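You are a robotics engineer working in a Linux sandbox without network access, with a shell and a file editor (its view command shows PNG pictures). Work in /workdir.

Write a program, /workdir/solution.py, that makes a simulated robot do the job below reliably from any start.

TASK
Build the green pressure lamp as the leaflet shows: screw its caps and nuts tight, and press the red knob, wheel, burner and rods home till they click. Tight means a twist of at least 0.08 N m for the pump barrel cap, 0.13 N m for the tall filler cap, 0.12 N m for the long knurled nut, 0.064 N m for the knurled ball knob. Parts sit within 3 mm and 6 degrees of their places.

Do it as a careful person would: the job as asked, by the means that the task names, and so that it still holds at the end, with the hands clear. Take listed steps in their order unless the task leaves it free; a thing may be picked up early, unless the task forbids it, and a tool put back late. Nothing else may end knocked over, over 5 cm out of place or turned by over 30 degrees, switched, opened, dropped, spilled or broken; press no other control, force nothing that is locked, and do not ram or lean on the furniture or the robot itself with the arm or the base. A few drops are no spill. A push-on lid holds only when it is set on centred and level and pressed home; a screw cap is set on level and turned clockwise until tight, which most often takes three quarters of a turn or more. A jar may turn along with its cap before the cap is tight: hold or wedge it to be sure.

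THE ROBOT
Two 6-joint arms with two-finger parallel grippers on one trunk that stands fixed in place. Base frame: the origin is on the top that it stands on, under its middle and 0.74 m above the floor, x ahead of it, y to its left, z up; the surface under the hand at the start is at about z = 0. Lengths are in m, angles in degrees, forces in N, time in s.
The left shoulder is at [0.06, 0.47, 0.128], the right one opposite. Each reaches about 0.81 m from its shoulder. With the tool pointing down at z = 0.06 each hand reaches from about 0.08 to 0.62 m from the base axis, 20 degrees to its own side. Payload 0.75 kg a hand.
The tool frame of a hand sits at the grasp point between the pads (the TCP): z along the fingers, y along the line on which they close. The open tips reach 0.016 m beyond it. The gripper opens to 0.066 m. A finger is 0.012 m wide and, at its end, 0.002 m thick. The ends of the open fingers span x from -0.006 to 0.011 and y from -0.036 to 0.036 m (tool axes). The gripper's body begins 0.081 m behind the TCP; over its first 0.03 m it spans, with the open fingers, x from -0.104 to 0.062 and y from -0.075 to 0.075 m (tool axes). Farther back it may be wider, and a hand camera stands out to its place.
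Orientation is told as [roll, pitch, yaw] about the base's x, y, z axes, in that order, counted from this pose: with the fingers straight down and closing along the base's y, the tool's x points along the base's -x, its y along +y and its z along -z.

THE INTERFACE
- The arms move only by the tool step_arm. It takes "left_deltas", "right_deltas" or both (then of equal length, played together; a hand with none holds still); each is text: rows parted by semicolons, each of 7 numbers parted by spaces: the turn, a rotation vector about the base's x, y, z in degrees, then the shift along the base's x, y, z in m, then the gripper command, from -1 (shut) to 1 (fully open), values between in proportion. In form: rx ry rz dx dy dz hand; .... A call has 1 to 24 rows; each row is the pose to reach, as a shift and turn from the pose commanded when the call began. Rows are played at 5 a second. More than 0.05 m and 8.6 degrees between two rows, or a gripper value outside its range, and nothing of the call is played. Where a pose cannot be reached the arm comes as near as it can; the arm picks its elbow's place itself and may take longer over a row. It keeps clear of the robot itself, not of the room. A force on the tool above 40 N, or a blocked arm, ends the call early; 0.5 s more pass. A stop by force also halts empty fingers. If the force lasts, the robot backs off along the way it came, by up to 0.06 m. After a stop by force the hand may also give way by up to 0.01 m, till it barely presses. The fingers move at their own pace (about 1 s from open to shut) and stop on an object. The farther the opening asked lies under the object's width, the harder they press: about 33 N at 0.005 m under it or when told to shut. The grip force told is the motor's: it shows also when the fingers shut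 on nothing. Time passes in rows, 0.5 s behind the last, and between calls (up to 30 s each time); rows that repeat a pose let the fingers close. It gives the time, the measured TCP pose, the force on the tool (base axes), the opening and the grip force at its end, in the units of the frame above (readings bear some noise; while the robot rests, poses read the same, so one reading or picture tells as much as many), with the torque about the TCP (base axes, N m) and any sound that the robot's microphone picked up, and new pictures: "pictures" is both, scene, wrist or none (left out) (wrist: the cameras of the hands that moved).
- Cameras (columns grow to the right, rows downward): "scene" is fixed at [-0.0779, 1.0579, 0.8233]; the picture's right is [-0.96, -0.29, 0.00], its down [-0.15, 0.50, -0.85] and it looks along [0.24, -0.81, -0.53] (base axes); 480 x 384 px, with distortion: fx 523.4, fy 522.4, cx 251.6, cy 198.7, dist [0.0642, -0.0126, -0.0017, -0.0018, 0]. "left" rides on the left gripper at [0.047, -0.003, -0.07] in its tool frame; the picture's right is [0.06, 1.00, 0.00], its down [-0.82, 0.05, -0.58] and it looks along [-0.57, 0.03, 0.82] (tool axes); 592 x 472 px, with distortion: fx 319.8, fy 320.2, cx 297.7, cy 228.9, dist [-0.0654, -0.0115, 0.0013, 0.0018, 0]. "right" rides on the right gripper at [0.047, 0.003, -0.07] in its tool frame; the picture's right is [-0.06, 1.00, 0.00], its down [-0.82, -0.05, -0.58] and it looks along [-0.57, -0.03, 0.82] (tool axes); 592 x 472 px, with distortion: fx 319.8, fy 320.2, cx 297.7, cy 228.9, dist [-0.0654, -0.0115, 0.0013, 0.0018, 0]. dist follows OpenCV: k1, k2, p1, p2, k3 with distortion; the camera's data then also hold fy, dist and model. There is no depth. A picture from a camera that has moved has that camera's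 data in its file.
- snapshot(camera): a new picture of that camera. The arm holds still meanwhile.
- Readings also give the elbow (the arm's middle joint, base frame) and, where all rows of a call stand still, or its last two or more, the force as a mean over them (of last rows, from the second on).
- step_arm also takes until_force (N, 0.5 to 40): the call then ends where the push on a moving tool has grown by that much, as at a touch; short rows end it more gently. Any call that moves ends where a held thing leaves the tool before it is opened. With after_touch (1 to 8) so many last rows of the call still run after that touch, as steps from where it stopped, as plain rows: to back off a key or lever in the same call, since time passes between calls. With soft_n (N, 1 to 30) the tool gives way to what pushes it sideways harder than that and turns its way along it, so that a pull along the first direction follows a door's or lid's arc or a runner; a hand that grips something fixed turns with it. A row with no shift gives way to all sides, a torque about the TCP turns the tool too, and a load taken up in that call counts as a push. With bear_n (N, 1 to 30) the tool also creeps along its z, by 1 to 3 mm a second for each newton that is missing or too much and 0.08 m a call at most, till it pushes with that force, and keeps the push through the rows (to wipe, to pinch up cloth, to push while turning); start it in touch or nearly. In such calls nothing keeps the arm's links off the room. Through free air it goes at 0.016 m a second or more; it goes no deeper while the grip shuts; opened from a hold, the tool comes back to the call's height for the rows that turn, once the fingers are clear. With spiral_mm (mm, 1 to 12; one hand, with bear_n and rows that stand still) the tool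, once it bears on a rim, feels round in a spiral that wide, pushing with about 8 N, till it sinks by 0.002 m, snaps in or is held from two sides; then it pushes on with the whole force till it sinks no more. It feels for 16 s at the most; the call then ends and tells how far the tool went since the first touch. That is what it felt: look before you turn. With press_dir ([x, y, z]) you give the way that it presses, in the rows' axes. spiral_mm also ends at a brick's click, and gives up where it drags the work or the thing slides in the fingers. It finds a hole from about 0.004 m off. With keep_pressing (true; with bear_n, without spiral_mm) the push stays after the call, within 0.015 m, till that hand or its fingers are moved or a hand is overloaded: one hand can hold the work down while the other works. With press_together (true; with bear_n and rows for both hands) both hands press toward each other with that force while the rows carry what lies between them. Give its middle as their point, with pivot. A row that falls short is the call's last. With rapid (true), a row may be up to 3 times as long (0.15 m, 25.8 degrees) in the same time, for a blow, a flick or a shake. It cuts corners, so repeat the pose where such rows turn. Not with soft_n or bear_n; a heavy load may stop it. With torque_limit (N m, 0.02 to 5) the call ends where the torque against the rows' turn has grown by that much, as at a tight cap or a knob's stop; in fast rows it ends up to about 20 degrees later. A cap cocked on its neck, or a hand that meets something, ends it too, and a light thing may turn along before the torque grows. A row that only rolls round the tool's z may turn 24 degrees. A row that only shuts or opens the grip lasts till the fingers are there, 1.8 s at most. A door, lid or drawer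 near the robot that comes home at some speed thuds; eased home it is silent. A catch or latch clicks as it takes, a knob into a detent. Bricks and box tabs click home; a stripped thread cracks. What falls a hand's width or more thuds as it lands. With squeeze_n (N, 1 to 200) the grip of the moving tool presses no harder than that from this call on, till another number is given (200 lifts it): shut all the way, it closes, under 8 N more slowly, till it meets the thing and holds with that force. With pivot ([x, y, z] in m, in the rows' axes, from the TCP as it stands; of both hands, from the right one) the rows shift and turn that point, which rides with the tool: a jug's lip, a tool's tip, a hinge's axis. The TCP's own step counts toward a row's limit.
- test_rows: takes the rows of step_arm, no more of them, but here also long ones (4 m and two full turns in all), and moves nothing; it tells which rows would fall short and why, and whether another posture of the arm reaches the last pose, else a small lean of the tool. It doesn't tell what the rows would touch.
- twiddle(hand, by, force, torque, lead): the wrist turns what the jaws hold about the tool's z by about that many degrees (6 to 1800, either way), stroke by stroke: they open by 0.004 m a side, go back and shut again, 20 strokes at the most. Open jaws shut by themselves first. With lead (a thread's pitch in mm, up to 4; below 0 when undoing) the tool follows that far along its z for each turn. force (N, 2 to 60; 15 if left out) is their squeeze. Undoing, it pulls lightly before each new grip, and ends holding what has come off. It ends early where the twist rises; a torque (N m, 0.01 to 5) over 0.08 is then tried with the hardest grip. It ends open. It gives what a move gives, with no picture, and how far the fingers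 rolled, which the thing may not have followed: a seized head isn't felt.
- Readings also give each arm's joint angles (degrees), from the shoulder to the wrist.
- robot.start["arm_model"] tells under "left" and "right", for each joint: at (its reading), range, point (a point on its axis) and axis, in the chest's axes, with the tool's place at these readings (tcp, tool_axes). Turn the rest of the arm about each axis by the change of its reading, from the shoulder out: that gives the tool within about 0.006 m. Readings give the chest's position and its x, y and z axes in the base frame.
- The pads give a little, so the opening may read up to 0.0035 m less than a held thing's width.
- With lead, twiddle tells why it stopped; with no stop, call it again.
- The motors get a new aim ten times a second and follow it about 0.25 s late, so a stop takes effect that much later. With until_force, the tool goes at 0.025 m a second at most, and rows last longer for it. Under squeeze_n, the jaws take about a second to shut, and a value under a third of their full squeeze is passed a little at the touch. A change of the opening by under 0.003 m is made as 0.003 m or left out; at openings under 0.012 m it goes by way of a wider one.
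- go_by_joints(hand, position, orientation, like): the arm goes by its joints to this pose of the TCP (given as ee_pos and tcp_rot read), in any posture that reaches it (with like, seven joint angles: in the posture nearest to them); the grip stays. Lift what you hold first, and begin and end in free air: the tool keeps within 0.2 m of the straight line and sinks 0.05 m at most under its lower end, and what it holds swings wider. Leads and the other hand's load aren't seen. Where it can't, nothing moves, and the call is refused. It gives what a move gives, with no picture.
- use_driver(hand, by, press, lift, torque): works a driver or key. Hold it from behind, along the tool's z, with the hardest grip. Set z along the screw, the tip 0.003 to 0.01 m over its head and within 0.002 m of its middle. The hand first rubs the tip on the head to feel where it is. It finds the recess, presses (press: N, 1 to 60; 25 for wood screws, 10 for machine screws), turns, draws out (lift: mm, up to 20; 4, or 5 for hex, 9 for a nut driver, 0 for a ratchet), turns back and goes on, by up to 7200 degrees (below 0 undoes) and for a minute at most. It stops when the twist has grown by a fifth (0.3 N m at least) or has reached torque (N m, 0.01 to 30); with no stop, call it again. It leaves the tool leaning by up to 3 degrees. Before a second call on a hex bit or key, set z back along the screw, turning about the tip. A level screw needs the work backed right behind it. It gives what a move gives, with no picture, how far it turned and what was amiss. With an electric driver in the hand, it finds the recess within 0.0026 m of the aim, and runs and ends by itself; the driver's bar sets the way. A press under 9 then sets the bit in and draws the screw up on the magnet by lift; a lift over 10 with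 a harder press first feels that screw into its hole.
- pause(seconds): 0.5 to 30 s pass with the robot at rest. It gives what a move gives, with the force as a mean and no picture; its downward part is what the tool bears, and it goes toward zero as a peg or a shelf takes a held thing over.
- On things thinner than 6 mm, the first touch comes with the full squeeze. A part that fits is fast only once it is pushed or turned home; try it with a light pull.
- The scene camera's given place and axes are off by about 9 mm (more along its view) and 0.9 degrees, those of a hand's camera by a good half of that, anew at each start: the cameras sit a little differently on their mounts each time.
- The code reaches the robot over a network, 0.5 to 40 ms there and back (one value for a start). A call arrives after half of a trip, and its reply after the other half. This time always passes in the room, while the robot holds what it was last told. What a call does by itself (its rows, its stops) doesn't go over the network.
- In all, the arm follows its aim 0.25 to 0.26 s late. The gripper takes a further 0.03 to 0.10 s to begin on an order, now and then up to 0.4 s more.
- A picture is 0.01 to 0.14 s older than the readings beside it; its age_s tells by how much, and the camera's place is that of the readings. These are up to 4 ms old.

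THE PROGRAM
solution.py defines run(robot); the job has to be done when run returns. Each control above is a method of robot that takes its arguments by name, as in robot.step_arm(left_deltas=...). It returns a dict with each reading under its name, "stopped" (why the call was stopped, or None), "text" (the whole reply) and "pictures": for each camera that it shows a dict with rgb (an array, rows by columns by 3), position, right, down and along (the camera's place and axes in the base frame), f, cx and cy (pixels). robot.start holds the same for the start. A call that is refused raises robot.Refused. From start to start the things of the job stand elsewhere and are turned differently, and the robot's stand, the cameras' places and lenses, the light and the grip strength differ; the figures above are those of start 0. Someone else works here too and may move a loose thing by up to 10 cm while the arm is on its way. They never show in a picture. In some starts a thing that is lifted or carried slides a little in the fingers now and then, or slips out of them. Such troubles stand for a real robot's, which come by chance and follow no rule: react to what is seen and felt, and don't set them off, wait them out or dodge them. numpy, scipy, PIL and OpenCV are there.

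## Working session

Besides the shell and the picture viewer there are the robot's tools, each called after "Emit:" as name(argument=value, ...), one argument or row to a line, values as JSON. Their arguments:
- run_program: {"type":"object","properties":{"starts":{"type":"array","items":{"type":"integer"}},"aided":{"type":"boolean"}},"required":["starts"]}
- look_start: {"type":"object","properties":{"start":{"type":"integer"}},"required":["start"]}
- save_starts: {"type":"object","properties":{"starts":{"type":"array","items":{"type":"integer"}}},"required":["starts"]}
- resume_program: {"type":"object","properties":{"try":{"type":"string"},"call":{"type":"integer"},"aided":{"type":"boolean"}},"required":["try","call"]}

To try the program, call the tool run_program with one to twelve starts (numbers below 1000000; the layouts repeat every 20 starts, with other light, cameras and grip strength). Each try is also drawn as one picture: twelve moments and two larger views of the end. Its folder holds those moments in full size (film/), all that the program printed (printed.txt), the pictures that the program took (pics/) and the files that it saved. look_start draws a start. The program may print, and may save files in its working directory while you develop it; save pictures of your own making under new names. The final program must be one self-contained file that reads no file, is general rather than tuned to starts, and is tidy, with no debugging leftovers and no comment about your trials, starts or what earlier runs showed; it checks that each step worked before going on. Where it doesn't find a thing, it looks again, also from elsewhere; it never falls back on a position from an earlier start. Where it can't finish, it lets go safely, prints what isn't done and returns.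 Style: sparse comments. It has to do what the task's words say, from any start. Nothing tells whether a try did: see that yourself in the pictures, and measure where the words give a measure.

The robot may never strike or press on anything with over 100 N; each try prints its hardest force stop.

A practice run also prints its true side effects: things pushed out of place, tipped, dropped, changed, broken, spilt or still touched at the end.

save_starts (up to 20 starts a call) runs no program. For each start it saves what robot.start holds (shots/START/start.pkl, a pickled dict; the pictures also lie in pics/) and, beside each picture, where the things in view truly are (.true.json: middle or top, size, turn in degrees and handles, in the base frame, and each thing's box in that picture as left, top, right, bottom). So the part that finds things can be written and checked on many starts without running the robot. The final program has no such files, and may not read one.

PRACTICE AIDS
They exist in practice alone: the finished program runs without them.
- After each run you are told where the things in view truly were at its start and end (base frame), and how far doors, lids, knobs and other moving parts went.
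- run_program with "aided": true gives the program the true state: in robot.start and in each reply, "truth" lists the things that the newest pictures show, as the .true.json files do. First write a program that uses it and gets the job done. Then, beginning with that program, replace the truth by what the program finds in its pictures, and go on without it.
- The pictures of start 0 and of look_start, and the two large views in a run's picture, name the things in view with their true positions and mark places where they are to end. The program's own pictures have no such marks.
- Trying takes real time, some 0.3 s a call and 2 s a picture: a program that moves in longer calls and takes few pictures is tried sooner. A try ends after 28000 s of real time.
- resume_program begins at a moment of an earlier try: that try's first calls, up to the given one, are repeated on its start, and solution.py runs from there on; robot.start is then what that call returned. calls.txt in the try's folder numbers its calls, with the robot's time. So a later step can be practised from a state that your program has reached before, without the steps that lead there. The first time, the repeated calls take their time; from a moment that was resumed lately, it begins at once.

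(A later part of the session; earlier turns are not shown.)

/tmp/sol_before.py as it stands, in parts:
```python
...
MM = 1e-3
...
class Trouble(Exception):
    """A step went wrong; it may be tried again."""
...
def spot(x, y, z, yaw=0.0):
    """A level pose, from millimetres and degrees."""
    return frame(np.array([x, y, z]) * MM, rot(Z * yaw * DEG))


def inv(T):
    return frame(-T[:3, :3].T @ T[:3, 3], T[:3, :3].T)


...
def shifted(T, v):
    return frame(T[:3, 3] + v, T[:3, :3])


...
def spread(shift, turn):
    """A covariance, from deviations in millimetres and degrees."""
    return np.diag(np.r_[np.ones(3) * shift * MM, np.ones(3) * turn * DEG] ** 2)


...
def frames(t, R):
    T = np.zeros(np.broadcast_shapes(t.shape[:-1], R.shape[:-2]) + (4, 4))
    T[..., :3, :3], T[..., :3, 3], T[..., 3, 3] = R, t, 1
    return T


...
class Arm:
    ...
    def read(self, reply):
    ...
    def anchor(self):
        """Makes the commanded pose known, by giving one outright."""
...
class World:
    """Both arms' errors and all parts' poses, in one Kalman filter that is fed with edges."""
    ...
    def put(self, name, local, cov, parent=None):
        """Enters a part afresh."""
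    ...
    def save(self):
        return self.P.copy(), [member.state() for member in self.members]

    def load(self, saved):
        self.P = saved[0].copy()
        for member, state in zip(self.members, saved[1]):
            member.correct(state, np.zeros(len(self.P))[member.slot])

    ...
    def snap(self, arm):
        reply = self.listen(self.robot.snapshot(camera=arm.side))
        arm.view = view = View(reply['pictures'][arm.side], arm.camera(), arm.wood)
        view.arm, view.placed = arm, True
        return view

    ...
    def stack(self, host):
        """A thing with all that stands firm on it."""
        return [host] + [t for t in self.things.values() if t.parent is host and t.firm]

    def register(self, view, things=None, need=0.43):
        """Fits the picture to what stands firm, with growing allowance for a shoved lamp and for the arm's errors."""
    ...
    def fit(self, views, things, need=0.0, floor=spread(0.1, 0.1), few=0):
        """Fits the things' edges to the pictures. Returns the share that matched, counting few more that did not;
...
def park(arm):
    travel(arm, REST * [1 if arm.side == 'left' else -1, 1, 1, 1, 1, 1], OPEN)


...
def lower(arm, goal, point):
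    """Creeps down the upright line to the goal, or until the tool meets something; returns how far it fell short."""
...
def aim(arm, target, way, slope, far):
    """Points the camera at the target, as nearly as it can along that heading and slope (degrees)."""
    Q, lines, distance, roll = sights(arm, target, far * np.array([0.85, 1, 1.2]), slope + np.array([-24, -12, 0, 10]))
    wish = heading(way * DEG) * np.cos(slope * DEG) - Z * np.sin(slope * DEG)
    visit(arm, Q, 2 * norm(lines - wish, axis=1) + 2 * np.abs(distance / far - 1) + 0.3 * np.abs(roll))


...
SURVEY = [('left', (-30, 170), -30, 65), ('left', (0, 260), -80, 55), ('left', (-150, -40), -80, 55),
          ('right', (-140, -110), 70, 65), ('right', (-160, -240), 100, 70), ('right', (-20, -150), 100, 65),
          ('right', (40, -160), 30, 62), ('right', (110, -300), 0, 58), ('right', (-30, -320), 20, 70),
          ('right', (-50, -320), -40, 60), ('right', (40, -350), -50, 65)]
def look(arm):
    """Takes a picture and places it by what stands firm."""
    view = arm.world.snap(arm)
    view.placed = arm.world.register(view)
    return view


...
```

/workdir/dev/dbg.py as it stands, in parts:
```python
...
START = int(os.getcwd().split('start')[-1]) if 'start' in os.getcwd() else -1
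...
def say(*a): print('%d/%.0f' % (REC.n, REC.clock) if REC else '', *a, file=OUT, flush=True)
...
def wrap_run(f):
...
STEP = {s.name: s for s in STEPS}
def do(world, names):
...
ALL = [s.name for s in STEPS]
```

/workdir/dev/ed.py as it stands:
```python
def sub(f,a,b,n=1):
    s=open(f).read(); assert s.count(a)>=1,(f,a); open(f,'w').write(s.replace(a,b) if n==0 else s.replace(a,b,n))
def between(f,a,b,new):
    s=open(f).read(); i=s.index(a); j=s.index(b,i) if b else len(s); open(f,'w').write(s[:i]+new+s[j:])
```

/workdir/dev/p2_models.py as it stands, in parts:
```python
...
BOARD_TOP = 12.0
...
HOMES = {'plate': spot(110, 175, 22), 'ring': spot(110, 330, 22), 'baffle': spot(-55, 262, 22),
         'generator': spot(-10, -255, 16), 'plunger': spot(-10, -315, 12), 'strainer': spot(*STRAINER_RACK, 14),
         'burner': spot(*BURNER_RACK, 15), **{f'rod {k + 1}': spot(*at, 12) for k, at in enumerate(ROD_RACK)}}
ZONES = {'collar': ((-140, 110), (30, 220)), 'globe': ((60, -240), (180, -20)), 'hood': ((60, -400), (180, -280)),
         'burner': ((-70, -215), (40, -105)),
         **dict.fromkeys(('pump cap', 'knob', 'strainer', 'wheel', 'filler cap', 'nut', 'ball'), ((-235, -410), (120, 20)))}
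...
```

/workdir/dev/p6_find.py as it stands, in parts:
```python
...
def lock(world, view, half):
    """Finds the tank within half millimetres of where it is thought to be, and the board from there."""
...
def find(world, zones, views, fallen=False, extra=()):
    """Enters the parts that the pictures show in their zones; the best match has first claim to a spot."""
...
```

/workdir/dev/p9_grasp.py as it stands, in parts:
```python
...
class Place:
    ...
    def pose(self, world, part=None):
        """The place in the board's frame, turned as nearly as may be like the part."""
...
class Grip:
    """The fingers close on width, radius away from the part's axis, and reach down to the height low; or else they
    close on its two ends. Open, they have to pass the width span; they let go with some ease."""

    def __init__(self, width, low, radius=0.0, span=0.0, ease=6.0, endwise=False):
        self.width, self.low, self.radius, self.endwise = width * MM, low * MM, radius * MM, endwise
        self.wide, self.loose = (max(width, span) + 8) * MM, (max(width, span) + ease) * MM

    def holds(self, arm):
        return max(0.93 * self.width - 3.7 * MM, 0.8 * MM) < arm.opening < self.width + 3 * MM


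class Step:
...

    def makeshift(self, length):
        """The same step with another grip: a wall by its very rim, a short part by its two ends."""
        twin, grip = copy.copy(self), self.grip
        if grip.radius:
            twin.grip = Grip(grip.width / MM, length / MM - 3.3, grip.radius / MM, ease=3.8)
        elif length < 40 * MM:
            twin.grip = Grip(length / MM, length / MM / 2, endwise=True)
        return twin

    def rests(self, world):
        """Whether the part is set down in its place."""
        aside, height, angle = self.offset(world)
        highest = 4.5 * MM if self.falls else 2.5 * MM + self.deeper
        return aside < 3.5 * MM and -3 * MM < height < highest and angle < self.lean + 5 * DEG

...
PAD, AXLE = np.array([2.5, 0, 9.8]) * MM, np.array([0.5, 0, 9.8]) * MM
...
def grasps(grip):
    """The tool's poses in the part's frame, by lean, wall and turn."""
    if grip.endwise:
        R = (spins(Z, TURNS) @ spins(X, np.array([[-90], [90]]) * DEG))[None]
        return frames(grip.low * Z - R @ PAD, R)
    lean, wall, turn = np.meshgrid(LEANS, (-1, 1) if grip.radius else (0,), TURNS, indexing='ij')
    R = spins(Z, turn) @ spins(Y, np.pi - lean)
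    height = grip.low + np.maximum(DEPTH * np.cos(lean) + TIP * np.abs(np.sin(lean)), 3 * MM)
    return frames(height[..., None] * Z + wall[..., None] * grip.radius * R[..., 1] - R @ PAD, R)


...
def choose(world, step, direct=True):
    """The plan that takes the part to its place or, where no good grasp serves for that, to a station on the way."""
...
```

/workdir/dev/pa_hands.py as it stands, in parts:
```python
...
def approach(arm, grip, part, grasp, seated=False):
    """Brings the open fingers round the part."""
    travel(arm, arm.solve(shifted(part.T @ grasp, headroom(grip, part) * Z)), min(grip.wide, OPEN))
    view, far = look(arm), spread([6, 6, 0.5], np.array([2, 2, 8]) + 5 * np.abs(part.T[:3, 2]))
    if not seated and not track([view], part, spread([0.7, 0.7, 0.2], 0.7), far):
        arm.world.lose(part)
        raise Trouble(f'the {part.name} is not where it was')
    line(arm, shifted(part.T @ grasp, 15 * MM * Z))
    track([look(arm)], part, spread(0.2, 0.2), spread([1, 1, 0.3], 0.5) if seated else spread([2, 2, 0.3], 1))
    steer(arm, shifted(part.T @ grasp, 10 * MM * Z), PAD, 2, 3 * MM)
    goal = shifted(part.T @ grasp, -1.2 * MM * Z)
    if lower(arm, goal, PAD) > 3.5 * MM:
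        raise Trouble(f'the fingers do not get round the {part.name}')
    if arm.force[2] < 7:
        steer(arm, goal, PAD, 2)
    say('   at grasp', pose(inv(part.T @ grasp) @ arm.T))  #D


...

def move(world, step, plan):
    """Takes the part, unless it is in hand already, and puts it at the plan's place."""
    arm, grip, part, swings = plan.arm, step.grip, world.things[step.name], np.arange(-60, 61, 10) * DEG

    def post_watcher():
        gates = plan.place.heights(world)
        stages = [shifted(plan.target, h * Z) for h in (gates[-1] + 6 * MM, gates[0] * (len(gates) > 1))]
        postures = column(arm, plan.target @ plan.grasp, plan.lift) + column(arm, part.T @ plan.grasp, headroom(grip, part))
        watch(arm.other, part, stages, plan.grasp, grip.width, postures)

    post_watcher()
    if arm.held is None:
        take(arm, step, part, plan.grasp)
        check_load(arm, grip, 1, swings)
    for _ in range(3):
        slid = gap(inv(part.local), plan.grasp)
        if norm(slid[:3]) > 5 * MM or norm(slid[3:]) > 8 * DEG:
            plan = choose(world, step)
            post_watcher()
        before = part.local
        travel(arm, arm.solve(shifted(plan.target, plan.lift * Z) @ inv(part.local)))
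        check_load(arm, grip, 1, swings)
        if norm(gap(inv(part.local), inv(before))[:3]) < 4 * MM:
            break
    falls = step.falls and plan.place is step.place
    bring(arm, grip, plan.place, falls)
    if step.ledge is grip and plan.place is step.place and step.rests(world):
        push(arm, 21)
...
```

View /tmp/n.png

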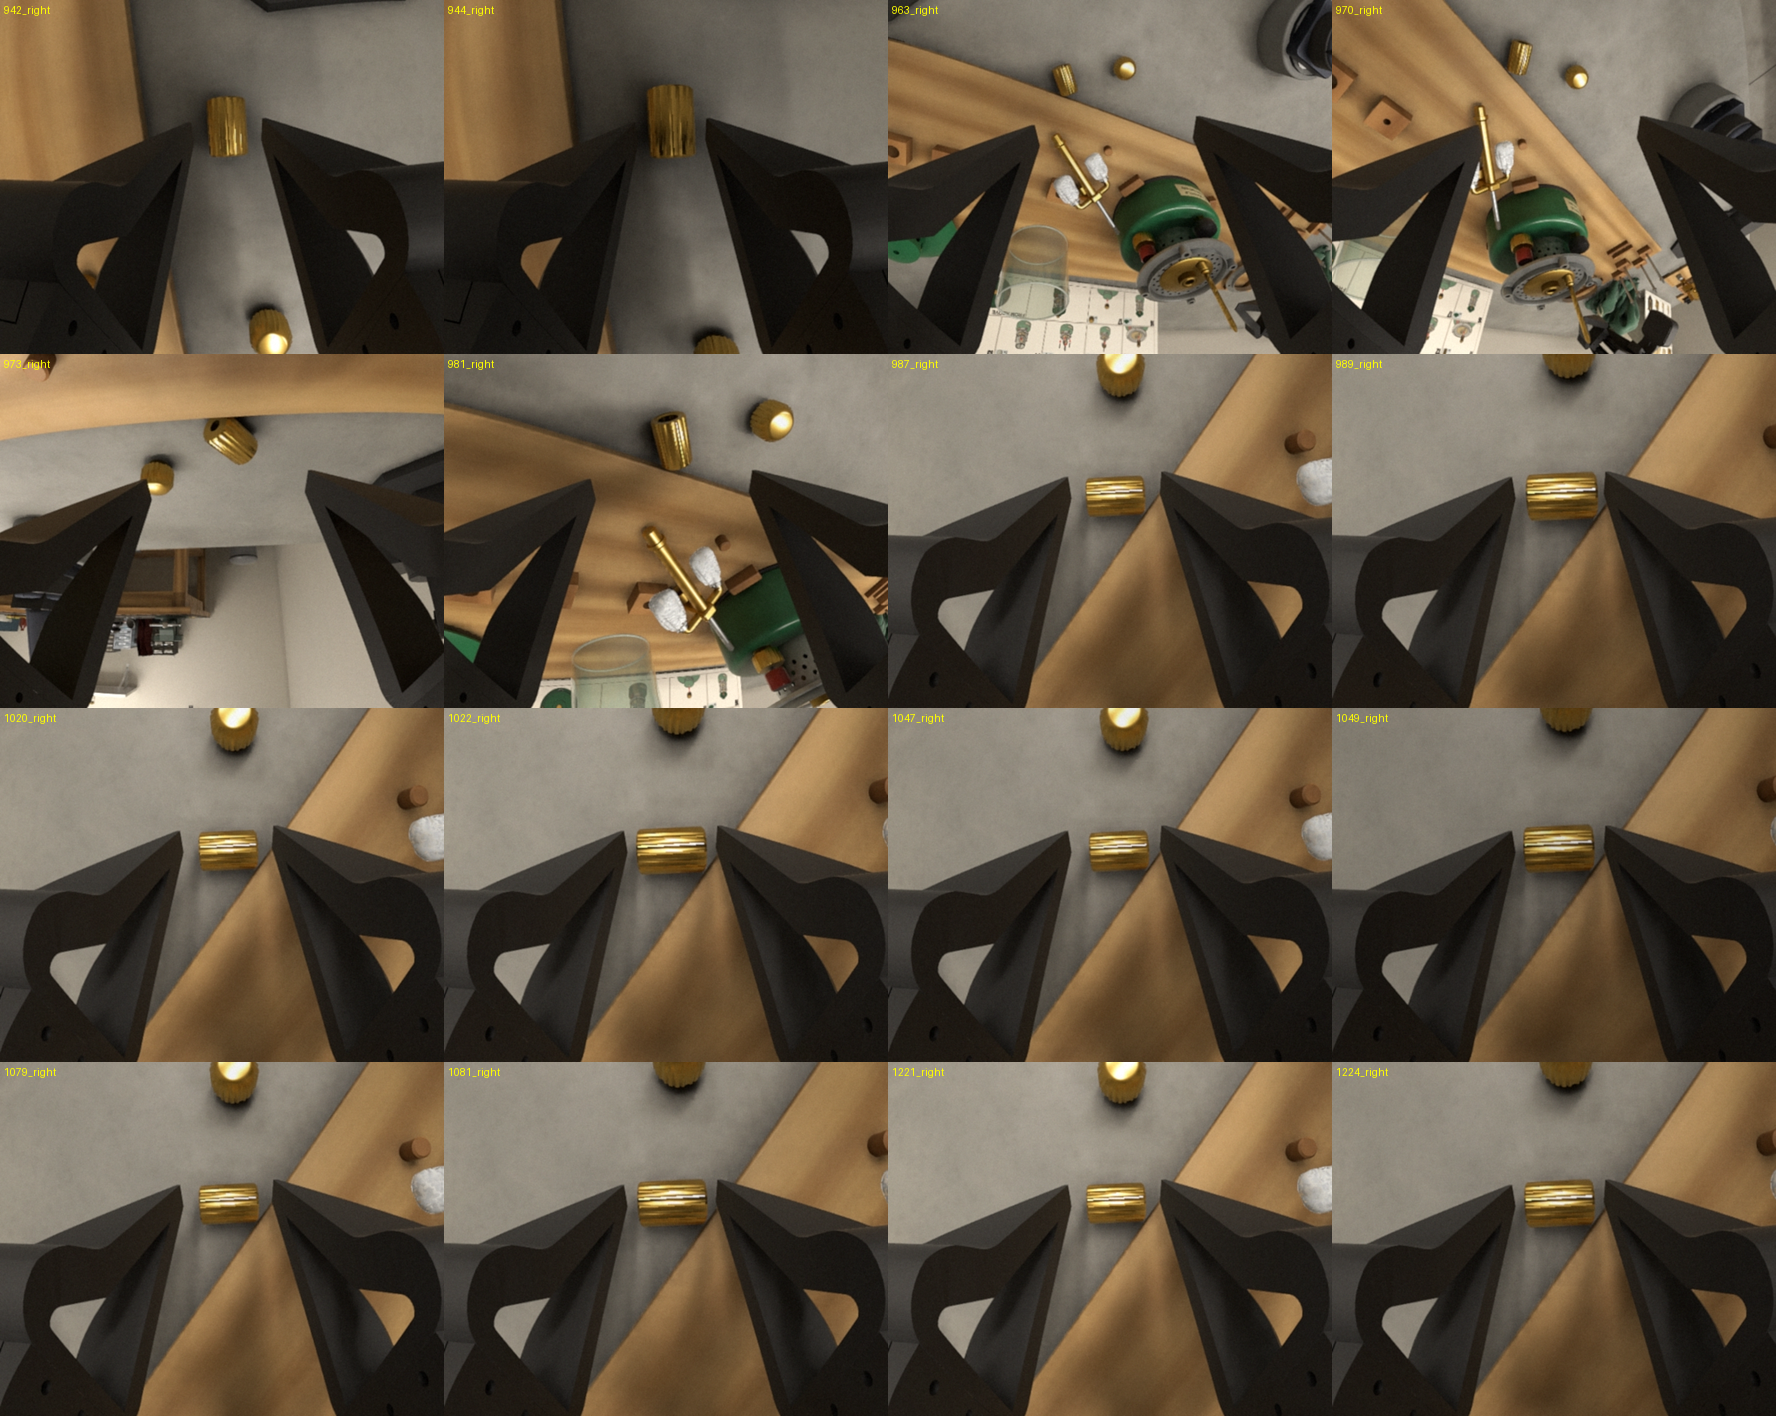

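```bash
cd /workdir/runs/022_start178; python - <<'E'
from PIL import Image, ImageDraw
N=['955_left','956_right','989_right']
sheet=Image.new('RGB',(3*592,472))
for i,n in enumerate(N):
    im=Image.open(f'pics/{n}.png')
    ImageDraw.Draw(im).text((4,4),n,fill='yellow')
    sheet.paste(im,(i*592,0))
sheet.save('/tmp/n.png')
E
sed -n 885,950p calls.txt | cut -c1-120 | awk '{printf "%s | ", $0}'; echo; cd /workdir/dev; ls; cat dbg.py exp13.py build.py; cat p8_survey.py
```

```text
885 860.4 s step_arm | 886 861.1 s go_by_joints | 887 862.3 s step_arm | 888 867.0 s step_arm | 889 867.8 s go_by_joints | 890 867.8 s snapshot | 891 868.9 s step_arm | 892 868.9 s snapshot | 893 869.9 s step_arm | 894 870.6 s step_arm | 895 871.4 s step_arm | 896 872.1 s step_arm | 897 872.9 s step_arm | 898 873.6 s step_arm | 899 874.4 s step_arm | 900 875.1 s step_arm | 901 876.1 s step_arm | 902 878.0 s step_arm | 903 878.0 s snapshot | 904 878.1 s snapshot | 905 881.8 s step_arm | 906 882.5 s step_arm | 907 883.6 s step_arm | 908 884.4 s step_arm | 909 887.6 s step_arm | 910 888.4 s go_by_joints | 911 888.4 s snapshot | 912 892.4 s step_arm | 913 893.2 s go_by_joints | 914 893.2 s snapshot | 915 896.3 s step_arm | 916 897.0 s go_by_joints | 917 897.0 s snapshot | 918 904.2 s step_arm | 919 904.9 s go_by_joints | 920 905.0 s snapshot | 921 911.3 s step_arm | 922 912.7 s step_arm | 923 913.4 s go_by_joints | 924 913.5 s snapshot | 925 919.8 s step_arm | 926 920.7 s step_arm | 927 921.5 s go_by_joints | 928 921.5 s snapshot | 929 925.5 s step_arm | 930 926.3 s go_by_joints | 931 927.4 s step_arm | 932 931.0 s step_arm | 933 931.7 s go_by_joints | 934 931.8 s snapshot | 935 932.7 s step_arm | 936 932.8 s snapshot | 937 933.5 s step_arm | 938 934.3 s step_arm | 939 935.0 s step_arm | 940 935.8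 s step_arm | 941 936.5 s step_arm | 942 937.2 s step_arm | 943 938.0 s step_arm | 944 939.0 s step_arm | 945 942.0 s step_arm | 946 942.8 s go_by_joints | 947 942.8 s snapshot | 948 948.3 s step_arm | 949 949.0 s go_by_joints | 950 949.1 s snapshot | 
__pycache__
an1.py
armfit.py
armfit2.py
ba.py
ba11.pkl
ba2.pkl
ba2.py
ba3.py
bak13
bak15
bak16
bak17
bak18
bak19
bak20
build.py
cams11.pkl
col.py
col2.py
crops.py
dbg.py
ed.py
exp1.py
exp10.py
exp11.py
exp12.py
exp13.py
exp2.py
exp3.py
exp4.py
exp5.py
exp6.py
exp7.py
exp8.py
exp9.py
fing0.py
fing1.py
found.pkl
fric.py
kin.py
lib0.py
measure.py
models0.py
off.py
old_p9.txt
old_pa.txt
p0_head.py
p1_shapes.py
p2_models.py
p3_view.py
p4_arm.py
p5_world.py
p6_find.py
p7_plan.py
p8_survey.py
p9_grasp.py
pa_hands.py
params.json
params_ba.json
pb_job.py
reg.pkl
reg.py
replay.py
sfm.py
sfm11.pkl
sheet.py
t0.py
t_find.py
t_grasp.py
t_job.py
t_lock.py
t_plan.py
t_reg.py
t_reg2.py
t_watch.py
tw.py
v1.py
v2.py
v3.py
v4.py
v5.py
# ---- development logging
import os, pickle, time, traceback, sys
np.set_printoptions(precision=2, suppress=True, linewidth=200)
START = int(os.getcwd().split('start')[-1]) if 'start' in os.getcwd() else -1
OUT, LOG = open('out.txt', 'w'), open('log.pkl', 'wb')
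LIMIT = 1e9
class TimeUp(Exception): pass
class Rec:
    def __init__(s, robot):
        s.r, s.start, s.Refused, s.n, s.clock = robot, robot.start, robot.Refused, 0, 0
    def __getattr__(s, name):
        def f(**k):
            if s.clock > LIMIT: raise TimeUp()
            try: r = getattr(s.r, name)(**k)
            except s.Refused as e:
                say('REFUSED', name, e); pickle.dump((name, k, str(e)), LOG); raise
            s.n += 1; s.clock = r.get('clock', s.clock); s.truth = r.get('truth')
            pickle.dump((name, k, {**r, 'pictures': {c: {a: b for a, b in p.items() if a != 'rgb'} for c, p in (r.get('pictures') or {}).items()}}), LOG); LOG.flush()
            extra = [l for l in r.get('text', '').split('\n') if l and not l.startswith(('clock', 'left', 'right', 'chest'))]
            if name != 'snapshot' and (extra or r.get('stopped')): say('   >>', name, r.get('stopped'), '|'.join(extra)[:400])
            return r
        return f
REC = None
def say(*a): print('%d/%.0f' % (REC.n, REC.clock) if REC else '', *a, file=OUT, flush=True)
KEY = {'pump cap': 'pump barrel cap', 'filler cap': 'tall filler cap', 'nut': 'long knurled nut', 'ball': 'knurled ball knob'}
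NOW = None
def truly():
    return [(t['yaw'], t['centre'][2]) for t in getattr(REC, 'truth', None) or [] if t['name'] == KEY.get(NOW)] if REC and 'truth' in vars(REC) else ''
def pose(T): return '(%.1f %.1f %.1f|%.1f %.1f %.1f)' % (*T[:3, 3] / MM, *rotvec(T[:3, :3]) / DEG)
_fit = World.fit
def fit_logged(self, views, things, *a, **k):
    before = [t.T for t in things]; cam = views[0].arm.camera()
    q = _fit(self, views, things, *a, **k)
    say('  fit', ''.join(v.arm.side[0] + str(v.n) for v in views), [t.name for t in things] if len(things) < 4 else len(things), '%.2f' % q, self.count, 'cam %.1f' % (norm(gap(cam, views[0].T)[:3]) / MM),
        ' '.join('%s %.1f' % (t.name, norm(gap(t.T, b)[:3]) / MM) for t, b in zip(things, before) if norm(gap(t.T, b)[:3]) > .5 * MM))
    note(self, views, things, q)
    return q
def note(self, views, things, q):
    for view in views: pickle.dump(('fit', view.n, dict(side=view.arm.side, T=view.arm.camera(), q=q, hand={a.side: (a.T, a.opening) for a in self.arms}, fitted=[t.name for t in things], things={n: t.T for n, t in self.things.items()})), LOG)
_track = track
def track(views, part, *a):
    r = _track(views, part, *a); note(views[0].arm.world, views, [part], r); return r
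World.fit = fit_logged
_snap = World.snap
def snap_logged(self, arm):
    view = _snap(self, arm); view.n = REC.n; return view
World.snap = snap_logged
def wrap_run(f):
    def run(robot):
        global REC
        REC = Rec(robot); t0 = time.time()
        pickle.dump(('start', None, {**robot.start, 'pictures': {c: {a: b for a, b in p.items() if a != 'rgb'} for c, p in robot.start['pictures'].items()}}), LOG)
        try: f(REC)
        except Exception: say(traceback.format_exc())
        say('END wall %.0f cpu %.0f' % (time.time() - t0, time.process_time())); LOG.flush()
    return run
def report(world):
    import json, glob
    NAMES={'leather-cupped plunger':'plunger','fuel strainer':'strainer','perforated collar':'collar','burner plate':'plate','brass heat baffle':'baffle','straight generator':'generator','clean glass globe':'globe','frame top ring':'ring','green enamel hood':'hood','pump barrel cap':'pump cap','red pump knob':'knob','tall filler cap':'filler cap','black valve handwheel':'wheel','long knurled nut':'nut','twin-mantle burner':'burner'}
    tr = {NAMES.get(t['name']): np.array(t['centre']) for f in glob.glob(f'/workdir/shots/{START%20}/pics/*.true.json') for t in json.load(open(f))['things']}
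    org = np.r_[tr['plate'][:2] - [.11, .175], 0]
    say('SURVEY', ' '.join('%s:%s' % (n, 'MISSING' if n not in world.things else '%.0f' % (norm(apply(world.things[n].T, (world.things[n].cloud.max(0) + world.things[n].cloud.min(0)) / 2) - tr[n] + org) / MM) if n in tr else pose(world.things[n].T)) for n in ZONES))

import io, glob
class _P(pickle.Pickler):
    def persistent_id(s, o):
        if isinstance(o, Rec): return 'robot'
        if isinstance(o, type) and globals().get(o.__name__) is o and o.__module__ == Rec.__module__: return o.__name__
class _U(pickle.Unpickler):
    def persistent_load(s, k): return REC if k == 'robot' else globals()[k]
def checkpoint(world, tag):
    data = dict(P=world.P, members=[m.side if isinstance(m, Arm) else m.name for m in world.members],
                arms={a.side: {k: v for k, v in vars(a).items() if k not in ('world', 'other', 'fingers', 'held', 'body', 'forearm', 'view')} for a in world.arms},
                things={n: (t.local, None if t.parent is None else t.parent.name, t.slot, t.firm) for n, t in world.kit.items()}, known=list(world.things))
    pickle.dump(data, open('ck_%.1f.pkl' % REC.clock, 'wb')); say('CHECKPOINT', tag)
def restore(robot):
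    f = sorted(glob.glob('/workdir/runs/*_start%d/ck_%.1f.pkl' % (START, robot.start['clock'])))[-1]
    d = pickle.load(open(f, 'rb')); world = World.__new__(World)
    world.robot, world.P, world.sounds = robot, d['P'], []
    world.troubles, world.last_seen, world.fixed, world.setbacks = (Trouble, robot.Refused, ValueError), {}, set(), 0
    world.board = Thing('board', SHAPES['board'])
    world.kit = {name: Thing(name, SHAPES[name.rstrip(' 1234')]) for name in ('tank', *PARTS)}
    for n, (local, parent, slot, firm) in d['things'].items():
        t = world.kit[n]; t.local, t.parent, t.slot, t.firm = local, world.kit.get(parent, world.board if parent == 'board' else None), slot, firm
    world.things = {n: world.kit.get(n, world.board) for n in d['known']}
    world.arms = [Arm.__new__(Arm), Arm.__new__(Arm)]; world.left, world.right = world.arms
    for a, side, o in zip(world.arms, ('left', 'right'), world.arms[::-1]):
        vars(a).update(d['arms'][side]); a.world, a.other, a.held = world, o, None
        a.fingers = [Thing('finger', FINGERS[k], frame(k * Y * a.opening / 2), parent=a) for k in (-1, 1)]
        a.body, a.forearm = Thing('hand', HAND, parent=a), Thing('forearm', FOREARM)
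    for a in world.arms: world.snap(a)
    world.members = [getattr(world, n) if n in ('left', 'right') else world.kit[n] for n in d['members']]
    say('RESTORED', f); return world
def begin(robot):
    if robot.start['clock'] > 1: return restore(robot)
    world = World(robot); survey(world); report(world); checkpoint(world, 'survey'); return world
STEP = {s.name: s for s in STEPS}
def do(world, names):
    global NOW
    for n in names:
        NOW = n; say('STEP', n); t0 = REC.clock
        ok = build_in(world, STEP[n])
        say('RESULT', n, ok, '%.0fs' % (REC.clock - t0), pose(world.things[n].local) if n in world.things else 'lost', world.sounds)
        if not any(a.held for a in world.arms): checkpoint(world, n)
        if not ok: return False
    return True
ALL = [s.name for s in STEPS]
LIMIT = 3800
def run(robot):
    world = begin(robot)
    do(world, ALL)
    for a in world.arms: park(a)
run = wrap_run(run)
import re,json,glob,sys
D='/workdir/dev/'
def fill(s,P,nd=1): return re.sub(r'\$(\w+)',lambda m:('%g'%round(P[m[1]],nd)) if nd<4 else repr(float(P[m[1]])),s)
def source(upto='pz',dev=True):
    P=json.load(open(D+'params.json'))
    s=''.join(fill(open(f).read(),P) for f in sorted(glob.glob(D+'p[0-9a-z]_*.py')) if f[len(D):][:2]<=upto)
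    return s if dev else ''.join(l for l in s.splitlines(True) if not l.rstrip().endswith('#D'))
if __name__=='__main__':
    s=source(dev=len(sys.argv)>1)
    for f in sys.argv[1:]: s+='\n\n'+open(D+f).read()
    compile(s,'solution.py','exec');open('/workdir/solution.py','w').write(s);print(len(s.split('\n')),'lines')


# ---------------------------------------------------------------- looking round

SURVEY = [('left', (-30, 170), -30, 65), ('left', (0, 260), -80, 55), ('left', (-150, -40), -80, 55),
          ('right', (-140, -110), 70, 65), ('right', (-160, -240), 100, 70), ('right', (-20, -150), 100, 65),
          ('right', (40, -160), 30, 62), ('right', (110, -300), 0, 58), ('right', (-30, -320), 20, 70),
          ('right', (-50, -320), -40, 60), ('right', (40, -350), -50, 65)]


def look(arm):
    """Takes a picture and places it by what stands firm."""
    view = arm.world.snap(arm)
    view.placed = arm.world.register(view)
    return view


def get_bearings(world):
    tank, views = world.put('tank', spot(0, 0, BOARD_TOP), spread([0.7, 0.7, 0.1], [0.1, 0.1, 1])), []
    for arm, side in ((world.left, 1), (world.right, -1)):
        for way, slope in ((-60, 55), (-40, 62), (-80, 50), (-55, 68)):
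            aim(arm, np.array([0, 0.04 * side, 0.06]), way * side, slope, 0.3)
            view = world.snap(arm)
            any(world.fit([view], arm.fingers, 0.6, spread(0.3, 0.3)) > 0.6 for _ in range(3))
            before = world.save()
            lock(world, view, 100)
            if world.register(view, [world.board, tank], 0.47):
                views.append(view)
                arm.wood = view.wood
                break
            world.load(before)
        else:
            raise Trouble('the tank is not to be seen')
    return views


def survey(world):
    """Finds the board, both arms' errors and the parts."""
    views = get_bearings(world)
    for name, T in HOMES.items():
        if name not in ZONES:
            world.put(name, T, spread([0.7, 0.7, 0.1], [0.5, 0.5, 1]))
    for side, at, way, slope in SURVEY:
        arm = getattr(world, side)
        aim(arm, np.r_[at, 15] * MM, way, slope, 0.3)
        views.append(look(arm))
    for _ in range(2):
        find(world, {name: zone for name, zone in ZONES.items() if name not in world.things}, views)


def review(world):
    """Looks at the lamp afresh from both sides, in case it has been turned."""
    tank, views = world.things['tank'], []
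    for arm, side in ((world.left, 1), (world.right, -1)):
        aim(arm, np.array([0, 0.03 * side, 0.08]), -70 * side, 36, 0.28)
        views.append(look(arm))
    if spin(views, tank, 180):
        world.jostle(3)
        for view in views:
            world.register(view)


def by_nearness(world, point):
    return sorted(world.arms, key=lambda arm: norm(arm.base[:2, 3] - point[:2]))


def seek(world, step):
    """Looks for a part on the lamp if it was lost there, then under where it was seen last, and then ever farther off."""
    name, seat, views = step.name, step.place.pose(world), []
    last = world.last_seen.get(name, frame(np.r_[np.mean(ZONES.get(name, np.zeros((2, 2))), 0) * MM, 0]))
    start = last[:2, 3] / MM
    tiles = sorted(itertools.product((-220, -20, 110), range(-400, 401, 200)), key=lambda at: norm(at - start))
    stops = [(np.r_[start, 15], 130, [last]), *[(np.r_[at, 15], 110, []) for at in tiles]]
    if norm(start - seat[:2, 3] / MM) < 40:
        stops.insert(0, (apply(seat, world.kit[name].middle) / MM, 55,
                         [last, *[shifted(seat, h * Z) for h in np.arange(0, step.place.lift(world), 7 * MM)]]))
    for at, half, likely in stops:
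        for turn in (-50, 50, 0):
            for arm in by_nearness(world, at * MM):
                out = at * MM - arm.base[:3, 3]
                with contextlib.suppress(Trouble):
                    aim(arm, at * MM, np.arctan2(out[1], out[0]) / DEG + turn, 62 if at[2] < 50 else 45, 0.28)
                    views.append(look(arm))
                    break
        find(world, {name: np.minimum(at[:2] + [[-half], [half]], (200, 520))}, views[-6:], True, likely)
        with contextlib.suppress(Trouble):
            if name in world.things:
                return inspect(world, world.things[name])
    world.last_seen[name] = last
    raise Trouble(f'the {name} is nowhere to be seen')


def wide_hole(view, part, known, height):
    """The evidence that the nut's end at this height has the wide hole, not the narrow one; 0 where it is unseen."""
    P = apply(part.T, [r * MM * heading(a) + height * Z for r in (4.7, 8.2) for a in np.arange(12) * np.pi / 6])
    eye, uv = view.T[:3, 3], view.project(P)
    seen = view.within(uv) & (cast([part, *known, *view.hands], eye, unit(P - eye))[0] > norm(P - eye, axis=1) - 0.5 * MM)
    inner, outer = view.tones(view.sample(view.rgb, uv[None])[0])[:, 0].reshape(2, -1)
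    return (unit(eye - P[0]) @ part.T[:3, 2]) ** 2 * (ramp(outer - inner, 0.1, 0.6) * seen.reshape(2, -1).all(0)).mean()


def which_way(part, views, known):
    """Fits a part to the pictures, also end over end, and the ball every way round.
    Gives the best pose, its match and whether it is clearly the best."""
    R, middle = part.T[:3, :3], apply(part.T, part.middle)
    turns = attitudes(part, True) if part.name == 'ball' else [R, R @ rot(X * np.pi)][:2 - (part.name in LARGE)]
    ghosts = [part.at(frame(middle - R @ part.middle, R)) for R in turns]
    shares, counts = np.array([polish(ghost, views, known, spread(2, 5)) for ghost in ghosts]).T
    axes = np.array([ghost.T[:3, 2] for ghost in ghosts])
    merits = (shares - 0.3) * counts / max(counts.mean(), 1) + 0.03 * axes[:, 2]
    if part.name == 'nut':
        merits += [sum(wide_hole(view, ghost, known, 0) - wide_hole(view, ghost, known, 2 * part.middle[2])
                       for view in views) for ghost in ghosts]
    k = merits.argmax()
    lead = merits[k] - merits[axes @ axes[k] < 0.7].max(initial=-9)
    say('  inspect', part.name, shares[:2], counts[:2], merits[:2], 'best %.2f lead %.2f' % (shares[k], lead), pose(ghosts[k].T))  #D
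    return ghosts[k].T, shares.max(), lead >= {'nut': 0.5, 'ball': 0.06}.get(part.name, 0)


def inspect(world, part):
    """Looks closely at a part from two sides or more, and makes out which end is which."""
    views, axis, known = [], part.T[:3, 2], [t for t in world.things.values() if t is not part]
    points = apply(part.T, part.cloud)
    part.local = shifted(part.local, max((floor(points) - points[:, 2]).max(), 0) * Z)
    middle, outline = apply(part.T, part.middle), apply(part.T, part.outline)

    def suits(i):
        eye = middle - far[i] * lines[i]
        return (cast(known, eye, unit(outline - eye))[0] > norm(outline - eye, axis=1) - 2 * MM).mean() > clear

    for clear, arm in itertools.product((0.85, 0.85, 0.5, 0.1), by_nearness(world, middle)):
        Q, lines, far, roll = sights(arm, middle, np.array([0.13, 0.18, 0.24]) + part.sizes.max(), (28, 40, 52, 64))
        cost = 4 * np.abs(np.abs(lines @ axis) - 0.72) + 6 * far + 0.2 * np.abs(roll)
        for view in views:
            cost += 5 * np.maximum(lines @ unit(middle - view.T[:3, 3]) - 0.6, 0)
        with contextlib.suppress(Trouble):
            visit(arm, Q, cost, suits)
            views.append(look(arm))
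        T, share, certain = which_way(part, views, known)
        if len(views) > 1 and (certain or share < enough(part) - 0.08):
            break
    if share < enough(part) - 0.08:
        world.lose(part)
        raise Trouble(f'the {part.name} is not where it was')
    host = world.things['tank'] if middle[2] > 0.07 else world.board
    if len(part.shapes) == 1 and abs(T[2, 2]) < 0.9:
        T = T @ spot(0, 0, 0, np.arctan2(T[2, 1], T[2, 0]) / DEG)
    world.put(part.name, inv(host.T) @ T, spread(0.7, 1.5), host).firm = True
    if len(part.shapes) > 1:
        spin(views, part, 180)
```

View /tmp/n.png

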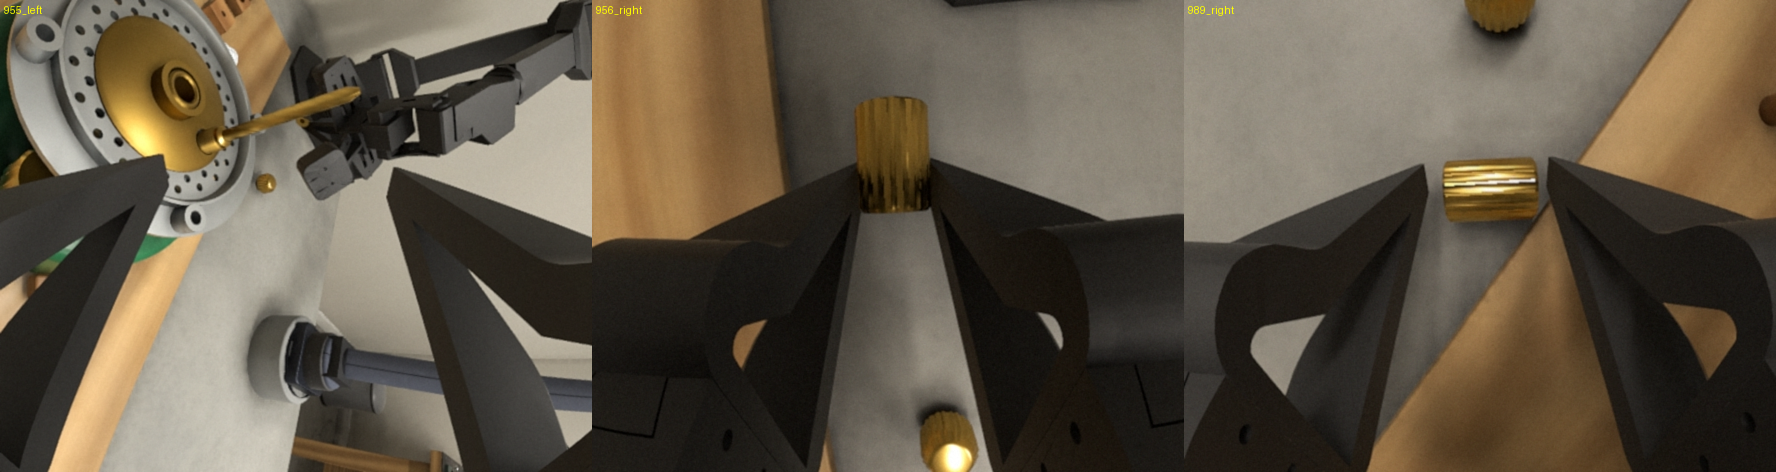

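```bash
cd /workdir/dev; mkdir -p bak21; cp p*.py params.json bak21/; cp ../solution.py bak21/solution_022.py; sed -n 1,110p p5_world.py; cat ed.py; grep -n "FINGERS\|^HAND" p1_shapes.py p2_models.py | cut -c1-260; grep -n "'nut'" p2_models.py | cut -c1-300
```

```text
# ---------------------------------------------------------------- the filter

RANDOM = np.random.default_rng(1)


def explore(J, offsets, merit, S, reach):
    """The pose change that best matches the edges, by rounds of ever finer random trials."""
    k = RANDOM.permutation(len(J))[:260]
    J, s, inverse = J[k], np.arange(-reach - 4, reach + 5), np.linalg.inv(S)
    trials = RANDOM.normal(size=(150 * reach, len(S))) @ np.linalg.cholesky(S).T
    trials[0] = 0
    for width in np.geomspace(max(reach / 7, 1.5), 1.0, 3 + reach // 8):
        table = (merit[k, None] * np.exp(-0.5 * ((s[:, None] - offsets[k, None]) / width) ** 2)).max(2)
        table[:, [0, -1]] = table.mean(1, keepdims=True) / 2
        table = np.log(1 + table / (table.mean(1, keepdims=True) + 0.1))
        at = np.clip(trials @ J.T + reach + 4.5, 0, len(s) - 1).astype(int)
        score = table[np.arange(len(k)), at].sum(1) * min(0.5, 50 / len(k))
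        score -= 0.5 * (trials @ inverse * trials).sum(1)
        best = trials[np.argsort(-score)[:40]]
        scatter = np.linalg.cholesky(np.linalg.inv(4 * inverse + J.T @ J / len(k) / (0.6 * width) ** 2))
        trials = np.r_[best, np.repeat(best, 20, 0) + RANDOM.normal(size=(800, len(S))) @ scatter.T]
    return best[0]


def match(J, offsets, merit, S, z0, d):
    """Draws the change d to the nearest edges; z0 is how far the prior's middle lies behind."""
    for sigma in np.geomspace(1.4, 0.6, 7):
        w = merit * np.exp(-0.5 * ((offsets - (J @ d)[:, None]) / sigma) ** 2)
        w = w / (w.sum(1, keepdims=True) + 0.15)
        H = (J.T * w.sum(1)) @ J / (2 * sigma) ** 2
        pull = np.linalg.solve(np.eye(len(S)) + H @ S, J.T @ (w * offsets).sum(1) / (2 * sigma) ** 2 + H @ z0)
        d = S @ pull - z0
    return d, pull, H, w.sum(1)


class World:
    """Both arms' errors and all parts' poses, in one Kalman filter that is fed with edges."""

    def __init__(self, robot):
        self.robot, self.members, self.P, self.sounds = robot, [], np.zeros((0, 0)), []
        self.troubles = Trouble, robot.Refused, ValueError, np.linalg.LinAlgError
        self.last_seen, self.fixed, self.setbacks = {}, set(), 0
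        self.arms = [Arm(self, side, robot.start) for side in ('left', 'right')]
        self.left, self.right = self.arms
        self.left.other, self.right.other = self.right, self.left
        for arm in self.arms:
            arm.correct(arm.errors, np.r_[-0.335, 0.055, np.zeros(28)])
            self.enrol(arm, arm.UNKNOWN)
        self.loosen(50, 1.5)
        self.board = Thing('board', SHAPES['board'])
        self.kit = {name: Thing(name, SHAPES[name.rstrip(' 1234')]) for name in ('tank', *PARTS)}
        self.things = {'board': self.board}

    def call(self, control, **arguments):
        reply = self.listen(getattr(self.robot, control)(**arguments))
        for arm in self.arms:
            arm.read(reply)
            keep, k = np.exp(-arm.travel / 0.6), np.arange(len(self.P))[arm.slot][arm.DRIFT]
            self.P[k] *= keep
            self.P[:, k] *= keep
            self.P[np.ix_(k, k)] += (1 - keep ** 2) * arm.WANDER
            arm.correct(np.r_[arm.errors[:-6], keep * arm.errors[-6:]], 0)
        return reply

    def listen(self, reply):
        self.sounds += re.findall(r'snap|click|pop', ' '.join(re.findall(r'(?m)^heard.*', reply['text'])))
        return reply

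    def popped(self):
        return self.sounds[-1:] == ['pop']

    def clicked(self):
        return bool(self.sounds) and not self.popped()

    def enrol(self, member, cov):
        member.slot = slice(len(self.P), len(self.P) + len(cov))
        self.members.append(member)
        self.P = block_diag(self.P, cov)

    def loosen(self, shift, turn):
        """Allows for the board having slid."""
        A = np.zeros((len(self.P), 6))
        for arm in self.arms:
            A[arm.slot][arm.BASE] = lever(-arm.base[:3, 3])
        self.P += A @ spread([shift, shift, 0], [0, 0, turn]) @ A.T

    def put(self, name, local, cov, parent=None):
        """Enters a part afresh."""
        thing = self.things[name] = self.kit[name]
        if thing.slot is None:
            self.enrol(thing, cov)
        thing.local, thing.parent = local, parent
        self.P[thing.slot], self.P[:, thing.slot] = 0, 0
        self.P[thing.slot, thing.slot] = cov
        return thing

    def lose(self, thing):
        thing.local, thing.parent = thing.T, None
        self.last_seen[thing.name] = self.things.pop(thing.name, thing).T

    def update(self, H, miss, noise):
        gain = self.P @ H.T @ np.linalg.inv(H @ self.P @ H.T + noise)
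        for member in self.members:
            member.correct(member.state(), (gain @ miss)[member.slot])
        self.P = self.P - gain @ H @ self.P

    def blur(self, thing, cov):
        self.P[thing.slot, thing.slot] += cov
def sub(f,a,b,n=1):
    s=open(f).read(); assert s.count(a)>=1,(f,a); open(f,'w').write(s.replace(a,b) if n==0 else s.replace(a,b,n))
def between(f,a,b,new):
    s=open(f).read(); i=s.index(a); j=s.index(b,i) if b else len(s); open(f,'w').write(s[:i]+new+s[j:])
p2_models.py:96:FINGERS = {side: finger(side) for side in (-1, 1)}
p2_models.py:97:HAND = [box(BODY, 0, 0, -112, -72, 50, 152), box(BODY, -64, 0, -150, -80, 82, 50),
55:    'nut': [Lathe(BRASS, [(0, 0, HOLE), ($nu_b, 0, BRASS), ($nu_R, 0), ($nu_R, 28.5), (9.3, $nu_h), ($nu_r, $nu_h, HOLE),
77:         'nut', 'burner', 'rod 1', 'rod 2', 'rod 3', 'rod 4', 'globe', 'ring', 'hood', 'ball')
85:         **dict.fromkeys(('pump cap', 'knob', 'strainer', 'wheel', 'filler cap', 'nut', 'ball'), ((-235, -410), (120, 20)))}
```

Emit:
save_starts(
  starts=[178],
)

```text
shots/178: start.pkl, pics/000_scene.true.json, pics/000_right.true.json, pics/000_left.true.json
```

```bash
cd /workdir/dev; cat > /tmp/v.py <<'E'
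from ed import *
f='p9_grasp.py'
sub(f,'''    """The fingers close on width, radius away from the part's axis, and reach down to the height low; or else they
    close on its two ends. Open, they have to pass the width span; they let go with some ease."""''',
'''    """The fingers close on width, radius away from the part's axis, and reach down to the height low; or else they
    close on its two ends, that far off its axis. Open, they have to pass the width span; they let go with some ease."""''')
between(f,'    def makeshift(self','    def rests(','''    def variants(self, length):
        """This step, then the same with makeshift grips: a wall by its very rim; a short part by its two ends,
        at last with the fingertips alone, for it may lie against the board's edge."""
        yield self
        grips, grip, length = [], self.grip, length / MM
        if grip.radius:
            grips = [Grip(grip.width / MM, length - 3.3, grip.radius / MM, ease=3.8)]
        elif length < 40:
            grips = [Grip(length, length / 2, radius, endwise=True) for radius in (0, 10)]
        for grip in grips:
            twin = copy.copy(self)
            twin.grip = grip
            yield twin

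''')
sub(f,"return frames(grip.low * Z - R @ PAD, R)","return frames(grip.low * Z - R @ (PAD + grip.radius * Z), R)")
f='pa_hands.py'
sub(f,"""    if lower(arm, goal, PAD) > 3.5 * MM:
        raise Trouble(f'the fingers do not get round the {part.name}')
    if arm.force[2] < 7:""","""    short = lower(arm, goal, PAD)
    if short > (14 * MM - grip.radius if grip.endwise else 3.5 * MM):
        raise Trouble(f'the fingers do not get round the {part.name}')
    if arm.force[2] < 7 and short <= 3.5 * MM:""")
f='pb_job.py'
between(f,"""    try:
        plan = choose(world, step)
    except Trouble:""","    move(world, step, plan)","""    for step in [step] if part.parent in world.arms else step.variants(2 * part.middle[2]):
        with contextlib.suppress(Trouble):
            plan = choose(world, step)
            break
    else:
        raise Trouble(f'no grasp serves for the {step.name}')
""")
E
PYTHONPATH=. python /tmp/v.py; sed -n 84,99p p2_models.py | cut -c1-200
cat > exp14.py <<'E'
LIMIT = 2300
def run(robot):
    now = robot.start
    robot.start = pickle.load(open('/workdir/shots/%d/start.pkl' % START, 'rb'))
    world = World(robot)
    for a in world.arms:
        a.read(now); a.anchor()
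    done = ALL[:ALL.index('nut')]
    tank = world.put('tank', spot(0, 0, BOARD_TOP, -7), spread([0.7, 0.7, 0.1], [0.1, 0.1, 1]))
    for n in done:
        s = STEP[n]
        world.put(n, shifted(inv(tank.T) @ s.place.pose(world), -s.deeper * Z), spread(0.5, 1), tank).firm = True
    views = []
    for arm, side in ((world.left, 1), (world.right, -1)):
        for way, slope in ((-60, 55), (-40, 62), (-80, 50), (-55, 68), (-70, 45)):
            aim(arm, np.array([0, 0.04 * side, 0.06]), way * side, slope, 0.33)
            view = world.snap(arm)
            any(world.fit([view], arm.fingers, 0.6, spread(0.3, 0.3)) > 0.6 for _ in range(3))
            before = world.save()
            lock(world, view, 100)
            if world.register(view, [world.board, *world.stack(tank)], 0.47):
                views.append(view); arm.wood = view.wood
                break
            world.load(before)
    for name, T in HOMES.items():
        if name not in ZONES and name not in done:
            world.put(name, T, spread([0.7, 0.7, 0.1], [0.5, 0.5, 1]))
    for side, at, way, slope in SURVEY:
        arm = getattr(world, side)
        with contextlib.suppress(Trouble):
            aim(arm, np.r_[at, 15] * MM, way, slope, 0.3)
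            views.append(look(arm))
    for _ in range(2):
        find(world, {name: zone for name, zone in ZONES.items() if name not in world.things}, views)
    say('KNOWN', {n: pose(t.T) for n, t in world.things.items()})
    do(world, ['nut'])
    for a in world.arms: park(a)
run = wrap_run(run)
E
python build.py dbg.py exp14.py; grep -n "def lock" -A22 p6_find.py
```

```text
         'burner': ((-70, -215), (40, -105)),
         **dict.fromkeys(('pump cap', 'knob', 'strainer', 'wheel', 'filler cap', 'nut', 'ball'), ((-235, -410), (120, 20)))}


def finger(side):
    """One finger in the tool's axes, as if shut: its blade, and the shoulder and carriage behind that."""
    blade = [($f_xf, $f_y0, $f_z), ($f_xb, $f_y0, $f_z), ($f_xf, $f_t, $f_z), ($f_xb, $f_t, $f_z),
             ($f_xf2, $f_yb, -40), ($f_xf2, $f_yo, -40), ($f_xb2, $f_yb, -40), ($f_xb2, $f_yo, -40)]
    shoulder = itertools.product((-24, $f_sx), (7, $f_sy), ($f_sz, -82))
    return [Hull(FINGER, np.array(blade) * [1, side, 1]), Hull(FINGER, np.array(list(shoulder)) * [1, side, 1])]


FINGERS = {side: finger(side) for side in (-1, 1)}
HAND = [box(BODY, 0, 0, -112, -72, 50, 152), box(BODY, -64, 0, -150, -80, 82, 50),
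        box(BODY, 44, 0, -98, -66, 38, 26), box(BODY, 0, 0, -235, -112, 66, 66)]
FOREARM = [box(BODY, 0, 0, -30, 320, 56, 70)]
2513 lines
64:def lock(world, view, half):
65-    """Finds the tank within half millimetres of where it is thought to be, and the board from there."""
66-    tank, arm = world.things['tank'], view.arm
67-    chart, shifts = Chart(view, []), square(half, 4)
68-    _, colour, seen = chart.scores(tank, shifts, 14.0, 7.0)
69-    shift = shifts[np.argmax(colour / (seen + 60))]
70-    middle = tank.T[:3, 3] + 0.06 * Z
71-    g = view.slopes((middle + shift)[None])[0]
72-    H = np.c_[g, np.cross(middle + shift, g)] @ -arm.camera_sway(len(world.P))
73-    world.update(H, g @ shift, 7 ** 2 * np.eye(2))
74-
75-
76-def polish(thing, views, known, S):
77-    """Fits one part to several pictures; returns the share of its edges that matched, and their number."""
78-    start, hits = thing.local, np.zeros(0)
79-    for reach in (9, 4, 3):
80-        seen = [(view, Edges(view, [thing], [thing, *known, *view.hands], 3.5)) for view in views]
81-        seen = [(view, edges) for view, edges in seen if len(edges.P)]
82-        if not seen:
83-            return 0.0, 0
84-        centre = apply(thing.T, thing.cloud.mean(0))
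85-        J = np.vstack([np.c_[e.push, np.cross(e.P - centre, e.push)] for _, e in seen])
86-        offsets, merit = (np.vstack(v) for v in zip(*[crossings(view, e, reach) for view, e in seen]))
```

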